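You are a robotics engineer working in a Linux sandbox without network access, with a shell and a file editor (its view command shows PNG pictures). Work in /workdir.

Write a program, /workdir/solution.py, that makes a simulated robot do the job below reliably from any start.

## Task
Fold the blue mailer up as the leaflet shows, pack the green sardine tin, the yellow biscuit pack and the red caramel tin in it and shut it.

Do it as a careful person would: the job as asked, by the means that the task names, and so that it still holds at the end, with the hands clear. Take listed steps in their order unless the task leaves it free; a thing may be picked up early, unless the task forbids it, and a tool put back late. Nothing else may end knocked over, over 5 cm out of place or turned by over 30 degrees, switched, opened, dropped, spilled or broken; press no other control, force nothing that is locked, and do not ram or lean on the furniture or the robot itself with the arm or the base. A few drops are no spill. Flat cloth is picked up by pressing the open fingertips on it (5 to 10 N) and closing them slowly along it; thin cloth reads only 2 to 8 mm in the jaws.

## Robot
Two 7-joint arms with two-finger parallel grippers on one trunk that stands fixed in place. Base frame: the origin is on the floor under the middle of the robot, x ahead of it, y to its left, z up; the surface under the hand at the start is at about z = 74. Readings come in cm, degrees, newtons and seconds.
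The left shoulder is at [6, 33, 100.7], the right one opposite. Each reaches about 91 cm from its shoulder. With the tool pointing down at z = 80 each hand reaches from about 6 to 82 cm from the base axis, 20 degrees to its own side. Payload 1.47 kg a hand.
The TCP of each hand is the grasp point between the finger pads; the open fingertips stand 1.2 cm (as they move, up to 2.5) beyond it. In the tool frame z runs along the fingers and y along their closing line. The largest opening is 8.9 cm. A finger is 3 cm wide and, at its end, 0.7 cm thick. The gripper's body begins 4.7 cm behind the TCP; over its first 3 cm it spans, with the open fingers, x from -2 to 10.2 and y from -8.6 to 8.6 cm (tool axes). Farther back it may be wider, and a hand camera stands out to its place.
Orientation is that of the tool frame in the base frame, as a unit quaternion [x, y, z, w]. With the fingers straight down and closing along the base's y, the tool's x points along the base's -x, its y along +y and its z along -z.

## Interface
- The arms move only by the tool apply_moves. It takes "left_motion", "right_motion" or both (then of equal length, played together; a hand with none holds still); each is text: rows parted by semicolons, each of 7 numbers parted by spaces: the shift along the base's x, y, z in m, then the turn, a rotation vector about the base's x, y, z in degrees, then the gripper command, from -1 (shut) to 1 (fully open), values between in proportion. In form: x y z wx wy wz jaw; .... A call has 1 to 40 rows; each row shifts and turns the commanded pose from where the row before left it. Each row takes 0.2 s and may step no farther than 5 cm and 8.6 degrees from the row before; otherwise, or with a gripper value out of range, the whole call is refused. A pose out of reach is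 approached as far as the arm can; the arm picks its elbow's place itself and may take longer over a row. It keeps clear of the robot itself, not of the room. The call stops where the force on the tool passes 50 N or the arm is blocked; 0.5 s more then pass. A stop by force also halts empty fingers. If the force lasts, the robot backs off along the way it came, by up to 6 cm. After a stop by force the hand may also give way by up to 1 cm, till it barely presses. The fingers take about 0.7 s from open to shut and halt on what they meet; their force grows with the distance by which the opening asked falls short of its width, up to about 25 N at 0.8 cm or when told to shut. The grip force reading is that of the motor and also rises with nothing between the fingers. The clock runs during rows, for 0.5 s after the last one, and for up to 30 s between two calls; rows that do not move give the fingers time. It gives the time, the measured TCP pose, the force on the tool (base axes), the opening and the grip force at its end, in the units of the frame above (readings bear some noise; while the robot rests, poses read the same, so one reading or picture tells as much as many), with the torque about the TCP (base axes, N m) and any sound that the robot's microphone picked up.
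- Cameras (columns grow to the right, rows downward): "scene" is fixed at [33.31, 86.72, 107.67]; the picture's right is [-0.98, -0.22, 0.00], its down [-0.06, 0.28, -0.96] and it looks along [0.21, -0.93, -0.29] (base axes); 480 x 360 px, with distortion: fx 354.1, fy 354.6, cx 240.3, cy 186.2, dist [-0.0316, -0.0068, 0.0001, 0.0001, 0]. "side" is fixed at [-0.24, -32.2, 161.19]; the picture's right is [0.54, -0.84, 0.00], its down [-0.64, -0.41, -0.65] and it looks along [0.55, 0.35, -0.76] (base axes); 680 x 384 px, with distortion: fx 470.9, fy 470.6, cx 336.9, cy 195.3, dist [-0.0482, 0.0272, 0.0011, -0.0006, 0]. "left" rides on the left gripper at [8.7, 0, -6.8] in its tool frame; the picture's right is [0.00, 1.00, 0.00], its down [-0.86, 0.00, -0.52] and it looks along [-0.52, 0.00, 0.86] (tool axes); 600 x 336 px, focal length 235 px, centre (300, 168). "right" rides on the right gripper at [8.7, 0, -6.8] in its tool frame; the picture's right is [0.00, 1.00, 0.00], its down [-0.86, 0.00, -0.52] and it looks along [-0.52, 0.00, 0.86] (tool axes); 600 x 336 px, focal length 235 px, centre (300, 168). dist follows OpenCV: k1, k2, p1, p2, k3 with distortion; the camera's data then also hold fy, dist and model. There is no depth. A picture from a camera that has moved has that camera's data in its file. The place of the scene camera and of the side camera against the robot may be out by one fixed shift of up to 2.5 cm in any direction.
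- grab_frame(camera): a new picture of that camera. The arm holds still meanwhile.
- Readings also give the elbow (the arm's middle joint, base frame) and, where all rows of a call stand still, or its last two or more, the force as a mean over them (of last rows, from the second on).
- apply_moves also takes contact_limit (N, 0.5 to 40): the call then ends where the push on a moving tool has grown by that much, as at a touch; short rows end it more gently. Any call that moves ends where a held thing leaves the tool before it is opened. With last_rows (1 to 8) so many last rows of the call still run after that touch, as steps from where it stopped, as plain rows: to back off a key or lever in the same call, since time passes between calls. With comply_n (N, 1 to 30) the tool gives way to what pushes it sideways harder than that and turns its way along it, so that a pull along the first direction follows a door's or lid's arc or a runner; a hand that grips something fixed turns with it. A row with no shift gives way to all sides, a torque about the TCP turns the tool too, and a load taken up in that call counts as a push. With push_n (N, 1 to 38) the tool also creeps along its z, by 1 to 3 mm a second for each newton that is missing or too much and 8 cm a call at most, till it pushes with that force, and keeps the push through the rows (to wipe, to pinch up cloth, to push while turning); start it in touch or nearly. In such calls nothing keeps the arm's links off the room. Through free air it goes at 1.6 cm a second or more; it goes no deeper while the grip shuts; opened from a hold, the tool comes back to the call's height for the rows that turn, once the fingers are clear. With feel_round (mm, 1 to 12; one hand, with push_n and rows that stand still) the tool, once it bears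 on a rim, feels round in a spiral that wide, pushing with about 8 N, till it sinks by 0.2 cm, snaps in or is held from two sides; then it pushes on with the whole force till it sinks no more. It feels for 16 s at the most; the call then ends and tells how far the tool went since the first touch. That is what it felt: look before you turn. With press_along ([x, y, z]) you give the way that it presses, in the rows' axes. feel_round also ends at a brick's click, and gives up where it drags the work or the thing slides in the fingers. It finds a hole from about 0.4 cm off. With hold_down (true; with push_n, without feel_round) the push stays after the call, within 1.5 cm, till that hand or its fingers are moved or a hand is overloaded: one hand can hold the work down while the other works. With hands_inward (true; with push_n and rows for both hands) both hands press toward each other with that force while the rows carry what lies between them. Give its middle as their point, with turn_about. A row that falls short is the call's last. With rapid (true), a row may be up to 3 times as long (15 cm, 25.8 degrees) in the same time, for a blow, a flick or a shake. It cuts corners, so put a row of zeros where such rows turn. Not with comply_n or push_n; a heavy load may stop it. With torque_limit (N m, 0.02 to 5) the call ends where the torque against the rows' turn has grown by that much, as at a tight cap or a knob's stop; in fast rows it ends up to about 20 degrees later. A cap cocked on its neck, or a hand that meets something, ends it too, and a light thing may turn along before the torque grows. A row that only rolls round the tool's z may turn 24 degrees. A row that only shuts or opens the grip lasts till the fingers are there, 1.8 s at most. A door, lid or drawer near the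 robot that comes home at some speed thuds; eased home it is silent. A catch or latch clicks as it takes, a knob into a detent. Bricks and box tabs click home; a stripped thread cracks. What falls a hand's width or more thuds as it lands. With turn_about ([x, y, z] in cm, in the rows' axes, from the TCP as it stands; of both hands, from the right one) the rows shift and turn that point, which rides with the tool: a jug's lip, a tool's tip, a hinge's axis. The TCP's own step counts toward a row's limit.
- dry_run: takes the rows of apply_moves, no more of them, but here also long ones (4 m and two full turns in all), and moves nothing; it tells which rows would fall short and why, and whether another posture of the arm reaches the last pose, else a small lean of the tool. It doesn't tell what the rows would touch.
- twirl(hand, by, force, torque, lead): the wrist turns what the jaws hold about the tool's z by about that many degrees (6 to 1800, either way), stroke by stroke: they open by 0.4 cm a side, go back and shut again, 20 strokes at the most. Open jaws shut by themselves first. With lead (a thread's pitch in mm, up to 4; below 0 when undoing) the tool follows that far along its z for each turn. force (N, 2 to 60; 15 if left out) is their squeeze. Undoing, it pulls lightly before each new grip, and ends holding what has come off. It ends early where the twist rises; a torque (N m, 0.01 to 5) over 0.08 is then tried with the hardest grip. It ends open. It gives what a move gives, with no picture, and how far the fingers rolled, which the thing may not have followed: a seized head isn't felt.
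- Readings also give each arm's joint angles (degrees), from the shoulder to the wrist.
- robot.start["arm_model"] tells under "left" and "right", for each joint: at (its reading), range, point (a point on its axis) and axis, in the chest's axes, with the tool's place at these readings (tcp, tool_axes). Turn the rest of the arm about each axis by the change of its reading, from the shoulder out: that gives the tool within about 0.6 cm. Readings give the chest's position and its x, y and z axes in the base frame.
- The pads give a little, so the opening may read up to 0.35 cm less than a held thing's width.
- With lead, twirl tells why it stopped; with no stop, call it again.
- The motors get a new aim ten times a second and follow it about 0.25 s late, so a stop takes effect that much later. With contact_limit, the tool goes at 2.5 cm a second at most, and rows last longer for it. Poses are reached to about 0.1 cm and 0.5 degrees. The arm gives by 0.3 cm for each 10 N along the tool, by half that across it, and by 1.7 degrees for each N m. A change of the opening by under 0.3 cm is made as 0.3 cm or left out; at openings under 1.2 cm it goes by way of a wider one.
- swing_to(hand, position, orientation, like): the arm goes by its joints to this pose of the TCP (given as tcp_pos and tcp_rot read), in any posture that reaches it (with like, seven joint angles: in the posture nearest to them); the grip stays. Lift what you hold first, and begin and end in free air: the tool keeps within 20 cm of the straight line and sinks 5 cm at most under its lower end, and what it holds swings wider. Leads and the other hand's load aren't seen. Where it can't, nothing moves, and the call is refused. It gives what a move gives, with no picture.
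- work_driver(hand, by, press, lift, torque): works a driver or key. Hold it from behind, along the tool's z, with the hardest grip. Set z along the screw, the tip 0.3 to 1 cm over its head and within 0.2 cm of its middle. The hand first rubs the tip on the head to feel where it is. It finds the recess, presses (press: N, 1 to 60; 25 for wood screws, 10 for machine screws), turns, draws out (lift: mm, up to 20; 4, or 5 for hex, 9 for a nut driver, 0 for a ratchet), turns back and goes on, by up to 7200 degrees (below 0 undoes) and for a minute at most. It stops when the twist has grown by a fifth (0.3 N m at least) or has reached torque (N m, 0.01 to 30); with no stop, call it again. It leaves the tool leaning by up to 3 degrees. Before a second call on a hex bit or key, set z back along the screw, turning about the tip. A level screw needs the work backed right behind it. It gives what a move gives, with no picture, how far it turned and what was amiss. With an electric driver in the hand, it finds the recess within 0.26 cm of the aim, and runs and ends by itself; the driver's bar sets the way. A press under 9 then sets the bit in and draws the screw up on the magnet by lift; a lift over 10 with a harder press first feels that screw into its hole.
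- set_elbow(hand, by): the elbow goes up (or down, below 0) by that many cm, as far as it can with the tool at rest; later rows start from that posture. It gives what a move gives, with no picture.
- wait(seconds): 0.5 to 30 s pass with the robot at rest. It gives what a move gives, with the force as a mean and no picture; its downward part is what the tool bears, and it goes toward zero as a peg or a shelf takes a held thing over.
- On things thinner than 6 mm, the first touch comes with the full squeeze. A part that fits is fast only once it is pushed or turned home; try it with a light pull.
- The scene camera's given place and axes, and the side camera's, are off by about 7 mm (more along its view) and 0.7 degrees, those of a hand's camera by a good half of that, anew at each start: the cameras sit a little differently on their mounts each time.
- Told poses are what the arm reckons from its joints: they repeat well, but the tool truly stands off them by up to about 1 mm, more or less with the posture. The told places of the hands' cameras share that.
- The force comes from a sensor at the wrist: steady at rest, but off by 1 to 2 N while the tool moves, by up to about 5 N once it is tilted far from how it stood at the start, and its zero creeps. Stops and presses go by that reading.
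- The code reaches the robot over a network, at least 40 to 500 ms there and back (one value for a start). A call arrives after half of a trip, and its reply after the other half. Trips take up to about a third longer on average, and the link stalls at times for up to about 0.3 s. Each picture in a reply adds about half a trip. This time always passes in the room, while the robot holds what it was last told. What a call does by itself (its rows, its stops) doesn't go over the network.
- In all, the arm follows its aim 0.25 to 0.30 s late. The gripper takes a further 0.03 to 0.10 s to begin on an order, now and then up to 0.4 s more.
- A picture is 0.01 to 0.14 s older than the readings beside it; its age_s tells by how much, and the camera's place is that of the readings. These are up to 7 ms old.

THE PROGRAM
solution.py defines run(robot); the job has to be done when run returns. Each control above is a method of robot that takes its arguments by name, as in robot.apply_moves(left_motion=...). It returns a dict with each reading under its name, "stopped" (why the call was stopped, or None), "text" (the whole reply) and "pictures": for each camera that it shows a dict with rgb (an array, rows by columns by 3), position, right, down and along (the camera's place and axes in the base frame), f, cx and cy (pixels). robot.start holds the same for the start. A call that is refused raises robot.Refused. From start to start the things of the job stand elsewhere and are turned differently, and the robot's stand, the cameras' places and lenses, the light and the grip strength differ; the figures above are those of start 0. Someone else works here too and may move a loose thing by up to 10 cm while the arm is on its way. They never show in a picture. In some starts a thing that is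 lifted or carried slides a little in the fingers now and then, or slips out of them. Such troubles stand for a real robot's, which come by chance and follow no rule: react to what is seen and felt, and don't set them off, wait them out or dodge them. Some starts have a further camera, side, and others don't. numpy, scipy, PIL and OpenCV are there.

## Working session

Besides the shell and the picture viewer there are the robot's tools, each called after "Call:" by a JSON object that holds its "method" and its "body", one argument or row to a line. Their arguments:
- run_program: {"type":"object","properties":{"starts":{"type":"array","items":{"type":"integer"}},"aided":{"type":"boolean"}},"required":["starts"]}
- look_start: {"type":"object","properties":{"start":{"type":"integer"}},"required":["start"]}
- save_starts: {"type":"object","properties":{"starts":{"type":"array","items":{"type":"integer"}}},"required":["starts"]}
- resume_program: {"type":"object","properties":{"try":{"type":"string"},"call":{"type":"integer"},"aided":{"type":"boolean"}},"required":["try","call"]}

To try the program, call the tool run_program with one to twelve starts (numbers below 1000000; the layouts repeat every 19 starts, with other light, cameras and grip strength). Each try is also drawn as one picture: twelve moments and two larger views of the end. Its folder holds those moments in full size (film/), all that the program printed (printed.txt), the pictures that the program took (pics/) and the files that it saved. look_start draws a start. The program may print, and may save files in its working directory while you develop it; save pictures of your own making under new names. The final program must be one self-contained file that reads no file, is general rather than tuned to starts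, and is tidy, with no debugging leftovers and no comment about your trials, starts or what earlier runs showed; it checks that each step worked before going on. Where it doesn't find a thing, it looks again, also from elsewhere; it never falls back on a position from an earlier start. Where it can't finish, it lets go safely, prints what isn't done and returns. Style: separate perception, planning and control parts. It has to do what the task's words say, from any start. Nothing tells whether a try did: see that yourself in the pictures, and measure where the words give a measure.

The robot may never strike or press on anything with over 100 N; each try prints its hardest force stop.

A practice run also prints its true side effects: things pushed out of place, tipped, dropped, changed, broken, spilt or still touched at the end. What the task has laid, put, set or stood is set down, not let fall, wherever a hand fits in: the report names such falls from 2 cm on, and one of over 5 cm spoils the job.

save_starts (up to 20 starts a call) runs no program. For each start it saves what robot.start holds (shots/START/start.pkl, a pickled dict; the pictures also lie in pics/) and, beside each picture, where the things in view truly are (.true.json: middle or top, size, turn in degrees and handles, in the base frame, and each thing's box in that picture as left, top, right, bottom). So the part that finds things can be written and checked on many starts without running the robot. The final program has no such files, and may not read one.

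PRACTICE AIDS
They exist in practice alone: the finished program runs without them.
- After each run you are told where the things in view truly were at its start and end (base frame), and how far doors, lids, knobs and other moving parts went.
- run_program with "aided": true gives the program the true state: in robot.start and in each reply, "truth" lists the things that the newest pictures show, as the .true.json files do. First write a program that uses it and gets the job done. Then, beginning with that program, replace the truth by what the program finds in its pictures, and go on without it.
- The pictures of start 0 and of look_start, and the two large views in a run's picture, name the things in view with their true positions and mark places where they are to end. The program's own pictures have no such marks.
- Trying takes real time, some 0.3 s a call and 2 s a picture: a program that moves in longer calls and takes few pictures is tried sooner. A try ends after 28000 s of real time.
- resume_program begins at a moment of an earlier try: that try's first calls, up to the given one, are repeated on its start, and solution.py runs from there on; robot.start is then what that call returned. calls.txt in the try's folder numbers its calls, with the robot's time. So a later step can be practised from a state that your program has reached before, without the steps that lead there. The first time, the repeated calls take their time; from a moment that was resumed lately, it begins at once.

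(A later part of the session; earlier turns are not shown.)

```bash
cd /workdir; ls; wc -l src/*.py; cat src/0_geometry.py
```

```text
B
L
X
dev
geo_truth.py
ls_truth.py
pics
runs
shots
solution.py
src
start0
  192 src/0_geometry.py
  300 src/1_perception.py
  281 src/2_poses.py
  297 src/3_planning.py
  214 src/4_control.py
  495 src/5_job.py
 1779 total
"""Folds the mailer up from its flat blank, packs the three goods in it and shuts it.

Lengths are in cm, angles in degrees and forces in N. The mailer's frame lies on the table under the middle of its
floor, with X towards the right wall and Y towards the lid.

Parts: geometry (the shapes of the things), perception (fits these shapes to pictures), planning (hand poses and
where the mailer should stand for each stage), control (moves the arms) and the job (its steps and their checks).
"""
import re
from collections import namedtuple
from contextlib import suppress
from copy import copy
from itertools import islice, product

import cv2
import numpy as np
from scipy.spatial.transform import Rotation

# ======================================================================================================================
# Geometry
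# ======================================================================================================================

SIDES = {'left': -1, 'right': 1}
OTHER = {'left': 'right', 'right': 'left'}
TABLE_HEIGHT = 74.0


def vec(*values):
    return np.array(values, float)


def unit(v):
    return np.asarray(v, float) / np.linalg.norm(v)


def sin(angle):
    return np.sin(np.radians(angle))


def cos(angle):
    return np.cos(np.radians(angle))


def wrap(angle, period=360):
    return (angle + period / 2) % period - period / 2


def heading(azimuth):
    return vec(cos(azimuth), sin(azimuth), 0)


def azimuth_of(v):
    return np.degrees(np.arctan2(v[1], v[0]))


def rot_x(angle):
    c, s = cos(angle), sin(angle)
    return vec((1, 0, 0), (0, c, -s), (0, s, c))


def rot_y(angle):
    c, s = cos(angle), sin(angle)
    return vec((c, 0, s), (0, 1, 0), (-s, 0, c))


def rot_z(angle):
    c, s = cos(angle), sin(angle)
    return vec((c, -s, 0), (s, c, 0), (0, 0, 1))


def rot(vector):
    """The rotation matrix of a rotation vector."""
    return cv2.Rodrigues(np.radians(vector, dtype=float))[0]


def rot_vector(matrix):
    return np.degrees(cv2.Rodrigues(np.ascontiguousarray(matrix))[0][:, 0])


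UP = vec(0, 0, 1)

# A panel hangs on its parent at `origin`, turned by `turn` in the parent's plane. In its own frame x runs along that
# crease, y away from it and z out of the face that ends up inside. Outlines are convex.
Panel = namedtuple('Panel', 'name parent origin turn outline')


class Shape:
    """A tree of flat panels of one colour. Its state is a dict of x, y, z, yaw and each crease's angle."""

    def __init__(self, colour, panels, thickness, rise, solid):
        self.colour, self.panels, self.half, self.rise, self.solid = colour, panels, thickness / 2, rise, solid
        self.names = [panel.name for panel in panels]
        self.outlines = [cv2.convexHull(np.float32(panel.outline))[:, 0].astype(float) for panel in panels]
        owners, points, normals, self.bounds = [], [], [], []
        for index, outline in enumerate(self.outlines):
            edges = np.roll(outline, -1, 0) - outline
            outward = np.array([unit((dy, -dx)) for dx, dy in edges])
            self.bounds.append((outward, (outward * outline).sum(1)))
            for corner, edge, normal in zip(outline, edges, outward):
                count = max(1, round(np.linalg.norm(edge) / 0.7))
                points += [corner + edge * (k + 0.5) / count for k in range(count)]
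                normals += [normal] * count
                owners += [index] * count
        self.owners, self.points, self.normals = np.array(owners), np.array(points), np.array(normals)

    def frames(self, state):
        """The rotations and origins of all panels' mid-planes in the base frame."""
        rotations, origins = [rot_z(state['yaw'])], [vec(state['x'], state['y'], state['z'] + self.rise)]
        for panel in self.panels[1:]:
            parent = self.names.index(panel.parent)
            origins.append(origins[parent] + rotations[parent][:, :2] @ panel.origin)
            rotations.append(rotations[parent] @ rot_z(panel.turn) @ rot_x(state[panel.name]))
        return np.array(rotations), np.array(origins)

    def rim(self, state):
        """Points along all panels' outlines in the base frame."""
        rotations, origins = self.frames(state)
        return origins[self.owners] + np.einsum('nij,nj->ni', rotations[self.owners, :, :2], self.points)


def mirrored(points):
    return list(points) + [(-x, y) for x, y in points]


def mailer_panels():
    panels = [Panel('floor', None, None, 0, mirrored([(10.9, -6.65), (10.9, 6.65)])),
              Panel('front', 'floor', (0, -6.65), 180, mirrored([(10.5, -0.1), (10.5, 7.5)])),
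              Panel('back', 'floor', (0, 6.65), 0, mirrored([(10.5, -0.1), (10.5, 7.5)])),
              Panel('lid', 'back', (0, 7.5), 0, mirrored([(9.7, -0.1), (9.7, 12.95)])),
              Panel('tuck', 'lid', (0, 12.95), 0,
                    mirrored([(9.25, -0.1), (9.25, 4.9), (8.95, 5.85), (8.25, 6.6), (7.25, 6.9)]))]
    ear = [(0.3, 0), (7.3, 0), (7.03, 3.8), (5.68, 6.25), (0.8, 6.25), (0.3, 5.8)]
    wing = [(0.1, 0), (12.37, 0), (10.07, 6.58), (5.85, 6.58), (3.8, 5.32), (2.03, 3.72), (0.7, 1.85)]
    for side, m in SIDES.items():
        panels += [
            Panel(f'{side} front ear', 'front', (-m * 10.5, 0), m * 90, [(m * x, y) for x, y in ear]),
            Panel(f'{side} back ear', 'back', (m * 10.5, 0), -m * 90, [(-m * x, y) for x, y in ear]),
            Panel(f'{side} wing', 'lid', (m * 9.7, 0), -m * 90, [(-m * x, y) for x, y in wing]),
            Panel(f'{side} outer wall', 'floor', (m * 10.82, 0), -m * 90, mirrored([(6.8, -0.1), (6.8, 7.55)])),
            Panel(f'{side} wall top', f'{side} outer wall', (0, 7.51), 0, mirrored([(6.35, 0), (6.35, 0.69)])),
            Panel(f'{side} inner wall', f'{side} wall top', (0, 0.69), 0, mirrored([(6.35, 0), (6.05, 7.3)]))]
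    return panels


def slab(colour, outline, thickness, rise):
    return Shape(colour, [Panel('body', None, None, 0, outline)], thickness, rise, solid=True)


MAILER = Shape('blue', mailer_panels(), thickness=0.3, rise=0.15, solid=False)
FLAT = dict.fromkeys(MAILER.names[1:], 0.0)
PLACE = ('x', 'y', 'yaw')

# The shape of a good is its coloured part: the tin's lid, the whole pack, the label. Its z is that of its foot.
Good = namedtuple('Good', 'name length width rounding shape')
GOOD_HEIGHT, BOARD_HEIGHT, FLOOR_HEIGHT = 2.0, 1.0, 0.3
CARAMELS = Good('red caramel tin', 5.5, 5.5, 2.75, slab('red', [2.75 * heading(a)[:2] for a in range(0, 360, 15)], 1, 1.5))
BISCUITS = Good('yellow biscuit pack', 11.0, 5.0, 0.0, slab('yellow', mirrored([(5.5, -2.5), (5.5, 2.5)]), 2, 1))
SARDINES = Good('green sardine tin', 10.2, 5.6, 0.6, slab('green', mirrored([(4.3, -2.3), (4.3, 2.3)]), 0, 2))
GOODS = (CARAMELS, BISCUITS, SARDINES)


class Block(namedtuple('Block', 'x y yaw length width rounding top')):
    """A thing's footprint, a rectangle with round corners, and the height of its top."""

    def distance(self, points):
        """How far outside the footprint the points lie; below 0 inside it."""
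        offsets = abs((points[..., :2] - (self.x, self.y)) @ rot_z(self.yaw)[:2, :2])
        beyond = offsets - vec(self.length, self.width) / 2 + self.rounding
        return np.linalg.norm(np.maximum(beyond, 0), axis=-1) + np.minimum(beyond.max(-1), 0) - self.rounding

    def outline(self):
        core = vec(self.length, self.width) / 2 - self.rounding
        points = [core * (along, across) + self.rounding * unit(way)
                  for along, across in product(np.linspace(-1, 1, 11), (-1, 1))
                  for way in ([(0, across)] if abs(along) < 1 else [(0, across), (along, across), (along, 0)])]
        return vec(*points) @ rot_z(-self.yaw)[:2, :2] + (self.x, self.y)


def footprint(good, state):
    return Block(state['x'], state['y'], state['yaw'], good.length, good.width, good.rounding, state['z'] + GOOD_HEIGHT)


def place_of(state):
    return vec(state['x'], state['y'], state['z'])


def relative(state, mailer):
    """A thing's state in the mailer's frame."""
    x, y, z = (place_of(state) - place_of(mailer)) @ rot_z(mailer['yaw'])
    return dict(x=x, y=y, z=z, yaw=state['yaw'] - mailer['yaw'])
```

```bash
cd /workdir; cat src/1_perception.py
```

```text
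# ======================================================================================================================
# Perception
# ======================================================================================================================

# For each colour: the contrast that shows it, as (more, less) of the channels; the ratio of their difference to their
# sum at which a pixel is undecided; and how far from that ratio it is sure.
COLOURS = {'blue': (lambda r, g, b: (b, r), 0.06, 0.2),
           'red': (lambda r, g, b: (r, g), 0.33, 0.1),
           'green': (lambda r, g, b: (g, np.maximum(r, b)), 0.02, 0.07),
           'yellow': (lambda r, g, b: (np.minimum(g, r), b), 0.38, 0.08)}

Fit = namedtuple('Fit', 'state mount support share')


class View:
    """A picture with its camera. `mount` corrects the told camera by a shift and a turn in its own axes."""

    def __init__(self, picture, mount=np.zeros(6)):
        self.rgb = cv2.GaussianBlur(np.float32(picture['rgb']), (0, 0), 0.7)
        self.size = vec(*self.rgb.shape[1::-1])
        self.focal, self.centre = picture['f'], vec(picture['cx'], picture['cy']) - 0.5
        self.told_position = vec(*picture['position'])
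        self.told_axes = vec(picture['right'], picture['down'], picture['along'])
        self.maps, self.strictness = {}, 0
        self.set_mount(mount)

    def stricter(self, by):
        """The same view, asking for that much purer colours."""
        view = copy(self)
        view.maps, view.strictness = {}, by
        return view

    def set_mount(self, mount):
        self.mount = mount
        self.position = self.told_position + mount[:3] @ self.told_axes
        self.axes = rot(mount[3:]) @ self.told_axes

    def in_camera(self, points):
        return (points - self.position) @ self.axes.T

    def pixels_of(self, seen):
        return self.centre + self.focal * seen[..., :2] / np.maximum(seen[..., 2:], 1e-3)

    def project(self, points):
        return self.pixels_of(self.in_camera(points))

    def on_plane(self, pixels, height):
        """Where the rays through these pixels meet a level plane."""
        rays = np.c_[(pixels - self.centre) / self.focal, np.ones(len(pixels))] @ self.axes
        return self.position + rays * (height - self.position[2]) / np.minimum(rays[:, 2:], -1e-3)

    def shows(self, pixels, border=0):
        return ((pixels >= border) & (pixels <= self.size - 1 - border)).all(-1)

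    def colour(self, name):
        """Two maps of a colour: a vote from -1 (not it) to 1 (it), and its contrast, which mixes linearly."""
        if name not in self.maps:
            channels, undecided, sure = COLOURS[name]
            more, less = channels(*cv2.split(self.rgb))
            contrast = more - less - (undecided + self.strictness) * (more + less + 12)
            if name != 'blue':
                contrast = cv2.morphologyEx(contrast, cv2.MORPH_CLOSE, np.ones((5, 5), np.uint8))
            self.maps[name] = np.clip(contrast / (more + less + 12) / sure, -1, 1), contrast
        return self.maps[name]


def sample(image, pixels):
    return cv2.remap(image, np.float32(pixels), None, cv2.INTER_LINEAR)


def clip_near(polygon, near=2.0):
    """The part of a polygon (camera axes) that lies in front of the camera."""
    if polygon[:, 2].min() >= near:
        return polygon
    kept = []
    for a, b in zip(polygon, np.roll(polygon, -1, 0)):
        if a[2] >= near:
            kept.append(a)
        if (a[2] >= near) != (b[2] >= near):
            kept.append(a + (b - a) * (near - a[2]) / (b[2] - a[2]))
    return np.array(kept)


def silhouette(shape, state, view):
    """The pixels that the shape covers in its own colour."""
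    mask = np.zeros(view.rgb.shape[:2], np.uint8)
    for R, origin, outline in zip(*shape.frames(state), shape.outlines):
        lift = R[:, 2] * shape.half * np.sign((view.position - origin) @ R[:, 2])
        face = origin + outline @ R[:, :2].T
        seen = clip_near(view.in_camera(np.r_[face + lift, face - lift] if shape.solid else face + lift))
        if len(seen) > 2:
            cv2.fillConvexPoly(mask, cv2.convexHull(np.int32(16 * view.pixels_of(seen))), 1, shift=4)
    return mask


def agreement(shape, state, views):
    """The sum of the colour's votes over all pixels that the shape covers."""
    total = 0.0
    for view in views:
        mask = silhouette(shape, state, view)
        total += cv2.mean(view.colour(shape.colour)[0], mask)[0] * cv2.countNonZero(mask)
    return total


def climb(shape, state, views, steps=(4, 2, 1, 0.5)):
    """Shifts and turns the shape for as long as it covers its colour better."""
    best = agreement(shape, state, views)
    for step in steps:
        before = None
        while best != before:
            before = best
            for (key, scale), sign in product((('x', 1), ('y', 1), ('yaw', 2.5)), (1, -1)):
                moved = {**state, key: state[key] + sign * scale * step}
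                score = agreement(shape, moved, views)
                if score > best:
                    state, best = moved, score
    return best, state


def scan_crease(state, views, crease, angles):
    """The crease's angle that explains the pictures best; where they leave it open, the one nearest the expected."""
    def merit(angle):
        return agreement(MAILER, {**state, crease: angle}, views) - 2 * abs(angle - state[crease])
    return {**state, crease: float(max(angles, key=merit))}


def first_hits(shape, state, eye, targets, skip):
    """How far each ray from the eye gets before it meets a panel, in parts of the way to its target."""
    rays, nearest = targets - eye, np.full(len(targets), np.inf)
    for index, (R, origin, (outward, limits)) in enumerate(zip(*shape.frames(state), shape.bounds)):
        start, way = (eye - origin) @ R, rays @ R
        part = -start[2] / (way[:, 2] + 1e-12)
        inside = ((start[:2] + part[:, None] * way[:, :2]) @ outward.T <= limits).all(1)
        nearest = np.where(inside & (part > 0) & (skip != index), np.minimum(nearest, part), nearest)
    return nearest


class Contour:
    """The points of a shape's outline that a view should show against another colour, and where it does."""

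    def __init__(self, shape, state, view, reach):
        self.shape, self.view = shape, view
        rotations, origins = (part[shape.owners] for part in shape.frames(state))
        middle = shape.rim(state)
        sight = view.position - middle
        normal = rotations[:, :, 2]
        outward = np.einsum('nij,nj->ni', rotations[:, :, :2], shape.normals)
        facing = np.sign((sight * normal).sum(1))
        far_face = shape.solid & ((sight * outward).sum(1) > 0)
        self.lift = np.where(far_face, -facing, facing) * shape.half
        edge = middle + normal * self.lift[:, None]
        pixels = view.project(edge)
        tangent = view.project(edge + 0.1 * np.cross(normal, outward)) - pixels
        across = tangent[:, ::-1] * (1, -1) / (np.linalg.norm(tangent, axis=1, keepdims=True) + 1e-9)
        spread = ((view.project(edge + 0.1 * outward) - pixels) * across).sum(1)
        across *= np.sign(spread)[:, None]
        usable = view.shows(pixels, 4) & (view.in_camera(edge)[:, 2] > 3) & (abs(spread) > 0.1)
        if not shape.solid:
            beyond = sample(silhouette(shape, state, view), (pixels + 2.5 * across)[None])[0]
            usable &= (beyond == 0) & (first_hits(shape, state, view.position, middle - 0.2 * outward, shape.owners) > 0.98)
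        self.chosen = np.flatnonzero(usable)
        self.expected = len(self.chosen)
        self.across, self.found = across[usable], pixels[usable]
        if self.expected:
            self.search(reach)

    def search(self, reach):
        """Moves each point along its normal to the nearest place where the colour ends, or drops it."""
        offsets = np.arange(-reach - 3, reach + 3.5, 0.5)
        lines = self.found[:, None] + offsets[:, None] * self.across[:, None]
        votes, contrast = (sample(image, lines) for image in self.view.colour(self.shape.colour))
        votes[~self.view.shows(lines)] = np.nan
        step = np.nan_to_num(np.minimum(votes[:, :-12], votes[:, 2:-10]) - votes[:, 10:-2], nan=-2)
        best = np.argmax(np.minimum(step, 1.5) - 0.02 * abs(offsets[6:-6]), 1)
        rows = np.arange(len(best))
        window = contrast[rows[:, None], best[:, None] + np.arange(13)]
        slopes = np.maximum(window[:, :-1] - window[:, 1:], 0) ** 2 + 1e-6
        offset = offsets[best] + slopes @ (np.arange(12) + 0.5) / 2 / slopes.sum(1)
        clear = (step[rows, best] > 1.25) & (votes[rows, best + 2] > 0.4)
        self.chosen, self.across = self.chosen[clear], self.across[clear]
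        self.found = self.found[clear] + offset[clear, None] * self.across

    def misses(self, rotations, origins):
        """How many pixels the outline is off at each point."""
        owners = self.shape.owners[self.chosen]
        local = np.c_[self.shape.points[self.chosen], self.lift[self.chosen]]
        edge = origins[owners] + np.einsum('nij,nj->ni', rotations[owners], local)
        return ((self.view.project(edge) - self.found) * self.across).sum(1)


def refine(shape, state, views, spreads, calibrate=False):
    """Fits the outline to the colour's edges. `spreads` tells which values are free, and how uncertain.

    With `calibrate` the views' common camera mount is fitted as well.
    """
    keys = list(spreads)
    prior, spread = vec(*(state[key] for key in keys)), vec(*spreads.values())
    if calibrate:
        prior, spread = np.r_[prior, np.zeros(6)], np.r_[spread, [0.4] * 3, [0.4] * 3]

    def unpack(values):
        for view in views if calibrate else ():
            view.set_mount(values[-6:])
        return {**state, **dict(zip(keys, values.tolist()))}

    def misses(values):
        frames = shape.frames(unpack(values))
        return np.concatenate([contour.misses(*frames) for contour in contours])

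    values = prior
    for reach, scale in ((12, 5), (8, 3), (5, 1.5), (3, 0.8), (3, 0.8)):
        contours = [Contour(shape, unpack(values), view, reach) for view in views]
        off = misses(values)
        slopes = np.array([(misses(values + nudge) - off) / 0.01 for nudge in 0.01 * np.eye(len(values))]).T
        change = np.zeros(len(values))
        for _ in range(4):
            weights = 0.5 / (scale ** 2 + (off + slopes @ change) ** 2)
            change = np.linalg.solve((slopes.T * weights) @ slopes + np.diag(spread ** -2),
                                     (prior - values) / spread ** 2 - (slopes.T * weights) @ off)
        values = values + change
    support = int((abs(misses(values)) < 1.5).sum())
    return Fit(unpack(values), views[0].mount, support, support / max(1, sum(c.expected for c in contours)))


def table_map(view, image, xs, ys, height):
    """An image of the view resampled onto the table's plane, rows along x; nan where the view doesn't reach."""
    seen = view.in_camera(np.stack(np.broadcast_arrays(xs[:, None], ys[None], height), -1))
    pixels = view.pixels_of(seen)
    return np.where(view.shows(pixels) & (seen[..., 2] > 1), sample(image, pixels), np.nan)


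def find_mailer(views, state):
    """Searches the whole table for the mailer, folded as in `state`. Gives its rough state, or None."""
    xs, ys = np.arange(12.0, 90), np.arange(-70.0, 80)
    votes = np.nansum([table_map(view, view.colour('blue')[0], xs, ys, state['z']) for view in views], 0)
    count, _, stats, centres = cv2.connectedComponentsWithStats(np.uint8(votes > 0.5))
    if count < 2 or stats[1:, cv2.CC_STAT_AREA].max() < 100:
        return None
    column, row = centres[1 + stats[1:, cv2.CC_STAT_AREA].argmax()]
    seeds = [{**state, 'x': xs[0] + row, 'y': ys[0] + column, 'yaw': yaw} for yaw in range(-180, 180, 30)]
    best = max((climb(MAILER, seed, views, (4, 2)) for seed in seeds), key=lambda result: result[0])
    return climb(MAILER, best[1], views, (1, 0.5))[1]


def track_mailer(views, state, doubts):
    """Fits the mailer to the views, beginning with the expected state. The creases in doubt may be at any angle."""
    def fitted(state):
        for crease in doubts * min(2, len(doubts)):
            state = scan_crease(state, views, crease, np.arange(0, 130, 4))
        off_the_table = MAILER.frames(state)[0][:, 2, 2] < 0.999
        spreads = {name: 4 for name, raised in zip(MAILER.names, off_the_table) if raised}
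        return refine(MAILER, state, views, {**spreads, **dict.fromkeys(doubts, 10), 'x': 1, 'y': 1, 'yaw': 3})

    fit = fitted(state)
    if fit.share < 0.6:
        fit = max(fit, fitted(climb(MAILER, state, views)[1]), key=lambda fit: fit.support)
    return fit


def blobs_like(shape, view, height):
    """Rough states for the patches of the shape's colour that have about its size."""
    size = np.sort(np.ptp(shape.outlines[0], axis=0))
    blobs = cv2.findContours(np.uint8(view.colour(shape.colour)[0] > 0), cv2.RETR_EXTERNAL, cv2.CHAIN_APPROX_SIMPLE)[0]
    for blob in sorted(blobs, key=cv2.contourArea, reverse=True)[:6]:
        corners = view.on_plane(blob[:, 0], height + shape.rise)[:, :2]
        (x, y), sides, angle = cv2.minAreaRect(np.float32(corners))
        if (0.6 * size < np.sort(sides)).all() and (np.sort(sides) < 1.3 * size + 3).all() and np.hypot(x, y) < 95:
            yield dict(x=x, y=y, z=height, yaw=angle if sides[0] > sides[1] else angle + 90)


def find_good(good, view, height, expected=None):
    """Searches a view for a good whose foot is at about this height. Gives its state, or None."""
    shape, fits = good.shape, []
    for variant in map(view.stricter, (0, -0.07, 0.07, -0.13)):
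        for seed in [*blobs_like(shape, variant, height), *([expected] if expected else [])]:
            seed = climb(shape, seed, [variant], (1, 0.5, 0.25))[1]
            fit = refine(shape, seed, [variant], dict(x=2, y=2, z=0.4, yaw=10))
            filled = agreement(shape, fit.state, [variant]) > 0.25 * silhouette(shape, fit.state, variant).sum()
            if filled and fit.share > 0.4 and fit.support > 0.3 * len(shape.points):
                fits.append(fit)
        if any(fit.share > 0.8 for fit in fits):
            break
    return max(fits, key=lambda fit: fit.support).state if fits else None


def find_table_edge(views, state):
    """The x of the table's front edge: the line across the pictures from which on they show bright wood."""
    xs, ys = np.arange(12, state['x'] - 3, 0.25), state['y'] + np.arange(-45.0, 46)
    steps = []
    for view in views:
        blue = view.colour('blue')
        near_blue = cv2.dilate(np.uint8(blue[0] > 0), np.ones((5, 5), np.uint8)) > 0
        wood = np.where(near_blue, np.nan, np.log(np.maximum(view.rgb[..., 0] - view.rgb[..., 2], 0) + 10))
        strip = table_map(view, np.float32(wood), xs, ys, state['z'])
        steps.append(strip[6:] - strip[:-6])
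    steps = np.concatenate(steps, 1)
    merit = np.nansum(np.clip(steps, -0.6, 0.6), 1) / (np.isfinite(steps).sum(1) + 20)
    return xs[3 + merit.argmax()] if merit.max() > 0.15 else None
```

```bash
cd /workdir; cat src/2_poses.py
```

```text
# ======================================================================================================================
# Planning: hand poses. They are given for the right hand in the mailer's frame; the left hand takes their mirror image.
# ======================================================================================================================

Pose = namedtuple('Pose', 'position rotation width')
OPEN = 8.87
FINGER = 0.65
X, Y = vec(1, 0, 0), vec(0, 1, 0)
GATE = vec(26, -10, 22)
LID_CREASE = vec(0, 6.65, 7.65)


class Frame:
    """The mailer's frame as one hand uses it."""

    def __init__(self, state, side):
        self.origin = place_of(state)
        self.axes = rot_z(state['yaw']) * (SIDES[side], 1, 1)
        self.flip = (1, SIDES[side], 1)

    def to_base(self, pose):
        return Pose(self.origin + self.axes @ pose.position, self.axes @ pose.rotation * self.flip, pose.width)

    def to_local(self, pose):
        return Pose((pose.position - self.origin) @ self.axes, self.axes.T @ pose.rotation * self.flip, pose.width)


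def tip_length(width):
    """How far the fingertips stand beyond the TCP at this opening."""
    return np.sqrt(5.5 ** 2 - (width / 2 - 0.9) ** 2) - 2.99


def tips_of(pose):
    return pose.position + pose.rotation[:, 2] * tip_length(pose.width)


def downward(camera, lean=0, towards=0):
    """The fingers down, the camera at this azimuth, the hand leaning towards another."""
    return rot(lean * heading(towards + 90)) @ rot_z(camera - 180) @ np.diag([-1.0, 1.0, -1.0])


def fingers_at(point, rotation, width=0.0, pad=None, inset=(0, 0)):
    """The pose with the middle between the fingertips at a point.

    With `pad`, a direction, the tip of the finger on that side is there instead, or the spot `inset` across and up it.
    """
    offset = vec(0, 0, tip_length(width) - inset[1])
    if pad is not None:
        offset[1] = np.sign(rotation[:, 1] @ pad) * (width / 2 + inset[0])
    return Pose(vec(*point) - rotation @ offset, rotation, width)


def shifted(pose, by, width=None):
    return Pose(pose.position + by, pose.rotation, pose.width if width is None else width)


def at_gate(pose):
    """The same attitude at the spot beside the mailer where a hand is free to turn."""
    return fingers_at(GATE, pose.rotation, pose.width)


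def lookouts():
    return [fingers_at(point, downward(camera), OPEN) for point, camera in (
        ((22, -8, 26), 285), ((22, -8, 26), 255), ((26, -4, 26), 0), ((16, -10, 30), 255), ((30, -8, 20), 340))]


def floor_press(stage):
    """Fingers over the blank, ready to press it on the table without being in the other hand's way."""
    return {'drag': fingers_at((14.6, 0, 1.5), downward(180), OPEN),
            'front': fingers_at((0, 3, 1.5), downward(90, 35)),
            'back': fingers_at((3, 0, 1.5), downward(180, 25)),
            'side': fingers_at((22.5, 0, 1.5), downward(0), OPEN)}[stage]


# A flat panel is pried up by a pad that presses on its free edge and follows the arc round its crease.
Pry = namedtuple('Pry', 'edge normal away radius angles push camera width lean')
PRY_FRONT = Pry(vec(6.5, -14.15, 0), 270, 270, 7.5, (0, 4, 8, 12, 16, 20, 25, 30, 35), 11, 0, OPEN, 3)
PRY_BACK = Pry(vec(12, 25.85, 0), 71.6, 90, 19.2, (0, 3, 7, 12, 18, 25, 33, 42), 6, 161.6, OPEN, 3)
PRY_SIDE = Pry(vec(26.35, 0, 0), 0, 0, 7.7, (0, 6, 13, 20, 28, 37, 47, 58), 8, 270, 7.0, 4)


def pry_turn(pry, angle):
    return rot(angle * heading(pry.away - 90))


def pry_pose(pry, angle, depth, height):
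    """The pad `depth` into the edge of the panel at this angle."""
    arm, normal = pry.radius * heading(pry.away), heading(pry.normal)
    point = pry.edge - arm + pry_turn(pry, angle) @ (arm - depth * normal) + height * UP
    return fingers_at(point, downward(pry.camera, pry.lean, pry.normal), pry.width, pad=normal)


def pry_outline(pry):
    return [pry_pose(pry, 0, -0.7, 12), pry_pose(pry, 0, -0.7, 0), pry_pose(pry, pry.angles[-1], 0, 0)]


def front_push(angle):
    """The outer fingertip behind the front wall. While that is low, its edge rides up the pad ahead of this angle."""
    radius, lean = np.interp(angle, (4, 9, 65), (6.9, 6.35, 4.75)), np.interp(angle, (55, 100), (20, 0))
    point = vec(6.5, -6.65, 0.15) + rot_x(-angle) @ (0, -radius, -0.15)
    return fingers_at(point, downward(0, lean, 270), 5, pad=-Y)


def front_fold(top):
    """The way under the pried front wall, the sweep that folds it to `top`, and the way out."""
    entry = [fingers_at((6.5, -15.3, z), downward(0, 20, 270), 5, pad=-Y) for z in (4, 0.45)]
    arc = [front_push(angle) for angle in (4, *np.linspace(9, top, 20))]
    return entry, arc, [front_push(angle) for angle in (125, 105, 85, 70)] + [shifted(front_push(70), 9 * UP)]


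def front_hold(angle=90):
    """Open jaws come down over the front wall, which stands at about this angle, and shut on it upright."""
    over = -6.65 - 6 * cos(angle)
    return [fingers_at((6.5, y, z), downward(0), width) for y, z, width in (
        (over, 14, 5.5), (over, 4.95, 5.5), (-6.65, 4.95, 2.5), (-6.65, 4.95, 0))]


def lid_shovel(angle, x=12.6):
    """From the side, the lower finger under the lid's wing while back wall and lid stand at this angle."""
    along, normal = vec(0, cos(angle), sin(angle)), vec(0, -sin(angle), cos(angle))
    dip, skew = np.interp(angle, (0, 60), (36, 0)), np.interp(angle, (0, 80), (0, 28))
    z = -(cos(dip) * (cos(skew) * X + sin(skew) * along) + sin(dip) * normal)
    y = unit(normal - (normal @ z) * z)
    point = vec(x, 6.65, 0.15) + 16.5 * along + np.interp(angle, (0, 30), (0.8, -0.15)) * normal
    return fingers_at(point, np.c_[np.cross(y, z), y, z], np.interp(angle, (20, 70), (OPEN, 1.6)), pad=-normal)


EAR_ATTITUDE = downward(270, 55)


def ear_push(end, angle, radius, height=1.7, gap=0.0):
    """Shut fingers behind the front (end -1) or back (+1) ear at this angle."""
    along, behind = vec(cos(angle), -end * sin(angle), 0), vec(sin(angle), end * cos(angle), 0)
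    stand_off = 0.15 + gap + 0.37 * abs(behind[0]) + 1.6 * abs(behind[1])
    return fingers_at(vec(10.5, 7.15 if end > 0 else -6.65, height) + radius * along + stand_off * behind, EAR_ATTITUDE)


def ear_fold(end, top):
    """The way to the ear, the arc that folds it to `top` and the way out."""
    behind = ear_push(end, 0, 4.3, gap=2)
    entry = [shifted(behind, 12 * UP), behind] if end < 0 else [
        fingers_at((19.5, 0, 2.5), EAR_ATTITUDE), ear_push(end, 0, 9, 2.5, 2), behind]
    arc = [ear_push(end, a, np.interp(a, (80, 135), (4.3, 4.9))) for a in np.linspace(0, top, 13)]
    return entry, arc, [arc[-3], arc[-5], fingers_at((15, 2 * end, 2), EAR_ATTITUDE)]


def in_section(angle):
    """A direction in the upright plane through both side walls."""
    return vec(cos(angle), 0, sin(angle))


def side_raise():
    """One finger goes under the pried side, lifts it up and lets it back part way."""
    def under(outer, inner, radius, lean):
        point = (vec(10.82, 0, 0.15) + 8.2 * in_section(outer) + radius * in_section(outer + inner)
                 + 0.15 * in_section(outer + inner - 90))
        return fingers_at(point, downward(270, lean), 5, pad=X)
    entry = [under(0, 30, 10.5, 15), under(0, 5, 8.6, 25)]
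    lift = [under(0, 7, 6.8, 25), under(0, 18, 5.7, 25), under(0, 35, 4.8, 25)]
    lift += [under(angle, 40, 4.3, np.interp(angle, (15, 40), (25, 0))) for angle in range(10, 81, 10)]
    return entry, lift, [under(60, 30, 5, 0), fingers_at((18, 0, 18), downward(270), 5)]


def wall_push(outer, inner, radius, lean, width):
    """The leading fingertip on the inner wall; `inner` is that wall's angle against the outer one."""
    behind = in_section(outer + inner - 90)
    point = (vec(10.82, 0, 0.15) + 7.51 * in_section(outer) + 0.69 * in_section(outer + inner / 4)
             + radius * in_section(outer + inner) + 0.15 * behind)
    by_its_back = in_section(180 - lean) @ behind < 0
    return fingers_at(point, downward(270, lean), width, pad=-X, inset=(FINGER * by_its_back, 0))


def side_roll():
    """The way behind the raised side and the roll over the ears.

    The fingertip keeps sliding towards the inner wall's crease. Its friction then bends that crease and not the one
    before the wall's top, so that the tabs swing in clear of the floor.
    """
    entry = [fingers_at((28, 0, z), downward(270, 20)) for z in (17, 4.5)]
    roll = [wall_push(a, np.interp(a, (30, 80), (20, 38)), 6.3, 20, np.interp(a, (45, 90), (0, OPEN)))
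            for a in range(10, 91, 10)]
    for a in range(50, 171, 10):
        radius, lean = np.interp(a, (40, 90, 150, 170), (6.3, 5.3, 4.4, 3.9)), np.interp(a, (90, 140), (20, 0))
        width = (1 + radius * sin(a) + np.interp(a, (70, 90, 125), (5, 1.8, 0))) / cos(lean)
        roll.append(wall_push(np.interp(a, (90, 100), (91, 90)), a, radius, lean, min(OPEN, width)))
    return entry, roll


def round_wall(height, width):
    """The jaws round the middle of the double side wall, their tips at this height."""
    return fingers_at((10.45, 0, height), downward(270), width)


def ear_press(angle, above=0.0):
    """A fingertip on the top edge of the back ear while the back wall stands at this angle."""
    point = (10.9, 3.07 - 3.2 * sin(angle) + 7.15 * cos(angle), 0.15 + 7 * sin(angle) + 3.2 * cos(angle) + above)
    return fingers_at(point, downward(0), 6.5)


def wall_hold():
    """Open jaws come down over the finished side wall and shut on it."""
    return [fingers_at((10.47, -2.5, z), downward(270), width) for z, width in ((14, 4), (4.2, 4), (4.2, 0))]


def wing_push(angle, radius, gap=0.0, above=0.0):
    """Shut fingers, nearly upright, behind the wing of the standing lid."""
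    along, behind = vec(cos(angle), -sin(angle), 0), vec(sin(angle), cos(angle), 0)
    R = rot_x(np.interp(angle, (20, 130), (0, 32))) @ downward(270, 12)
    stand_off = 0.15 + gap + 1.6 * abs(behind @ R[:, 0]) + FINGER * abs(behind @ R[:, 1])
    return fingers_at(vec(9.7, 6.85, 13.4 + above) + radius * along + stand_off * behind, R)


def wing_fold(top):
    entry = [fingers_at((21, 0, 23), downward(270, 12)), wing_push(0, 6.5, 2.5, 9), wing_push(0, 5.2, 2.5)]
    arc = [wing_push(a, np.interp(a, (0, 60, 150), (5.2, 4.6, 5.0))) for a in np.linspace(0, top, 19)]
    return entry, arc, arc[-2:9:-2] + [wing_push(85, 4.5, 2), wing_push(70, 4.5, 8, 6)]


def along_lid(angle):
    return vec(0, -sin(angle), cos(angle))


def off_lid(angle):
    return vec(0, cos(angle), sin(angle))


def tuck_fork(angle, roll, width, x=6.0):
    """From the side, the jaws as a fork round the tuck flap of the standing lid."""
    across = -along_lid(roll)
    point = LID_CREASE + vec(x, 0.15, 12.95) + 4 * along_lid(angle)
    return fingers_at(point, np.c_[across, np.cross(-X, across), -X], width)


def tuck_fold(top):
    arc = [tuck_fork(a, a + 17, 1.3) for a in np.linspace(13, top, 14)]
    entry = [tuck_fork(0, 30, 4.5, 22), tuck_fork(0, 30, 4.5)]
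    return entry, arc, arc[-2:6:-1] + [tuck_fork(58, 62, 4), tuck_fork(58, 62, 4), tuck_fork(58, 62, 4, 22)]


def straddle(lid, tuck, lean, slack):
    """From above, one fingertip on the tuck flap and the other on the lid."""
    edge = LID_CREASE + 12.95 * along_lid(lid)
    front = edge + 3.8 * along_lid(lid + tuck) + 0.15 * off_lid(lid + tuck)
    rearward = rot_x(lean) @ Y
    to_lid = (0.15 - (front - LID_CREASE) @ off_lid(lid)) / (rearward @ off_lid(lid))
    width = min(OPEN, max(to_lid, (edge - front) @ rearward + 0.3) + slack)
    return fingers_at(front, rot_x(lean) @ downward(0), width, pad=-rearward)


def lid_press(angle, lean=0, width=OPEN):
    point = LID_CREASE + 7.2 * along_lid(angle) + 0.15 * off_lid(angle)
    return fingers_at(point, rot_x(lean) @ downward(0), width, pad=Y)


def lid_shut(start=0):
    """The way over the lid, the swing that steers the tuck flap in behind the front wall, and the press home."""
    swing = [straddle(max(lid, start), *stage) for lid, *stage in (
        (0, 25, 0, 4), (0, 55, 0, 2.8), (2, 70, 0, 2), (5, 85, 0, 1.6), (10, 98, 0, 1), (20, 108, 0, 0.3),
        (30, 116, 0, 0), (40, 121, 3, 0), (50, 121, 8, 0), (56, 120, 11, 0), (62, 117, 14, 0), (68, 108, 17, 0))]
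    entry = [fingers_at((18, -3, 29), downward(0), 7), shifted(swing[0], 5 * UP), swing[0]]
    return entry, swing[1:], [lid_press(69, 8, 7.5)] + [lid_press(angle) for angle in (70, 76, 82, 87, 90, 92)]


def over_box(x, y, z, turn=0.0, width=0.0):
    """The attitude in which a hand fits into the box: the jaws across it, the camera over the front wall."""
    return fingers_at((x, y, z), downward(270 + turn), width)


def lid_lookout():
    """Before the standing lid, from where both wings are seen against the table."""
    return over_box(0, -3.5, 17)


def hand_corners(pose):
    """The outermost points of the fingers and of the gripper's body."""
    half = pose.width / 2
    corners = [(x, side * y, z) for side in (-1, 0, 1) for xs, y, z in (
        ((-1.5, 1.5), half + FINGER, tip_length(pose.width)), ((-2, 4, 10.2), half + 4.2, -4.7)) for x in xs]
    return pose.position + vec(*corners) @ pose.rotation.T
```

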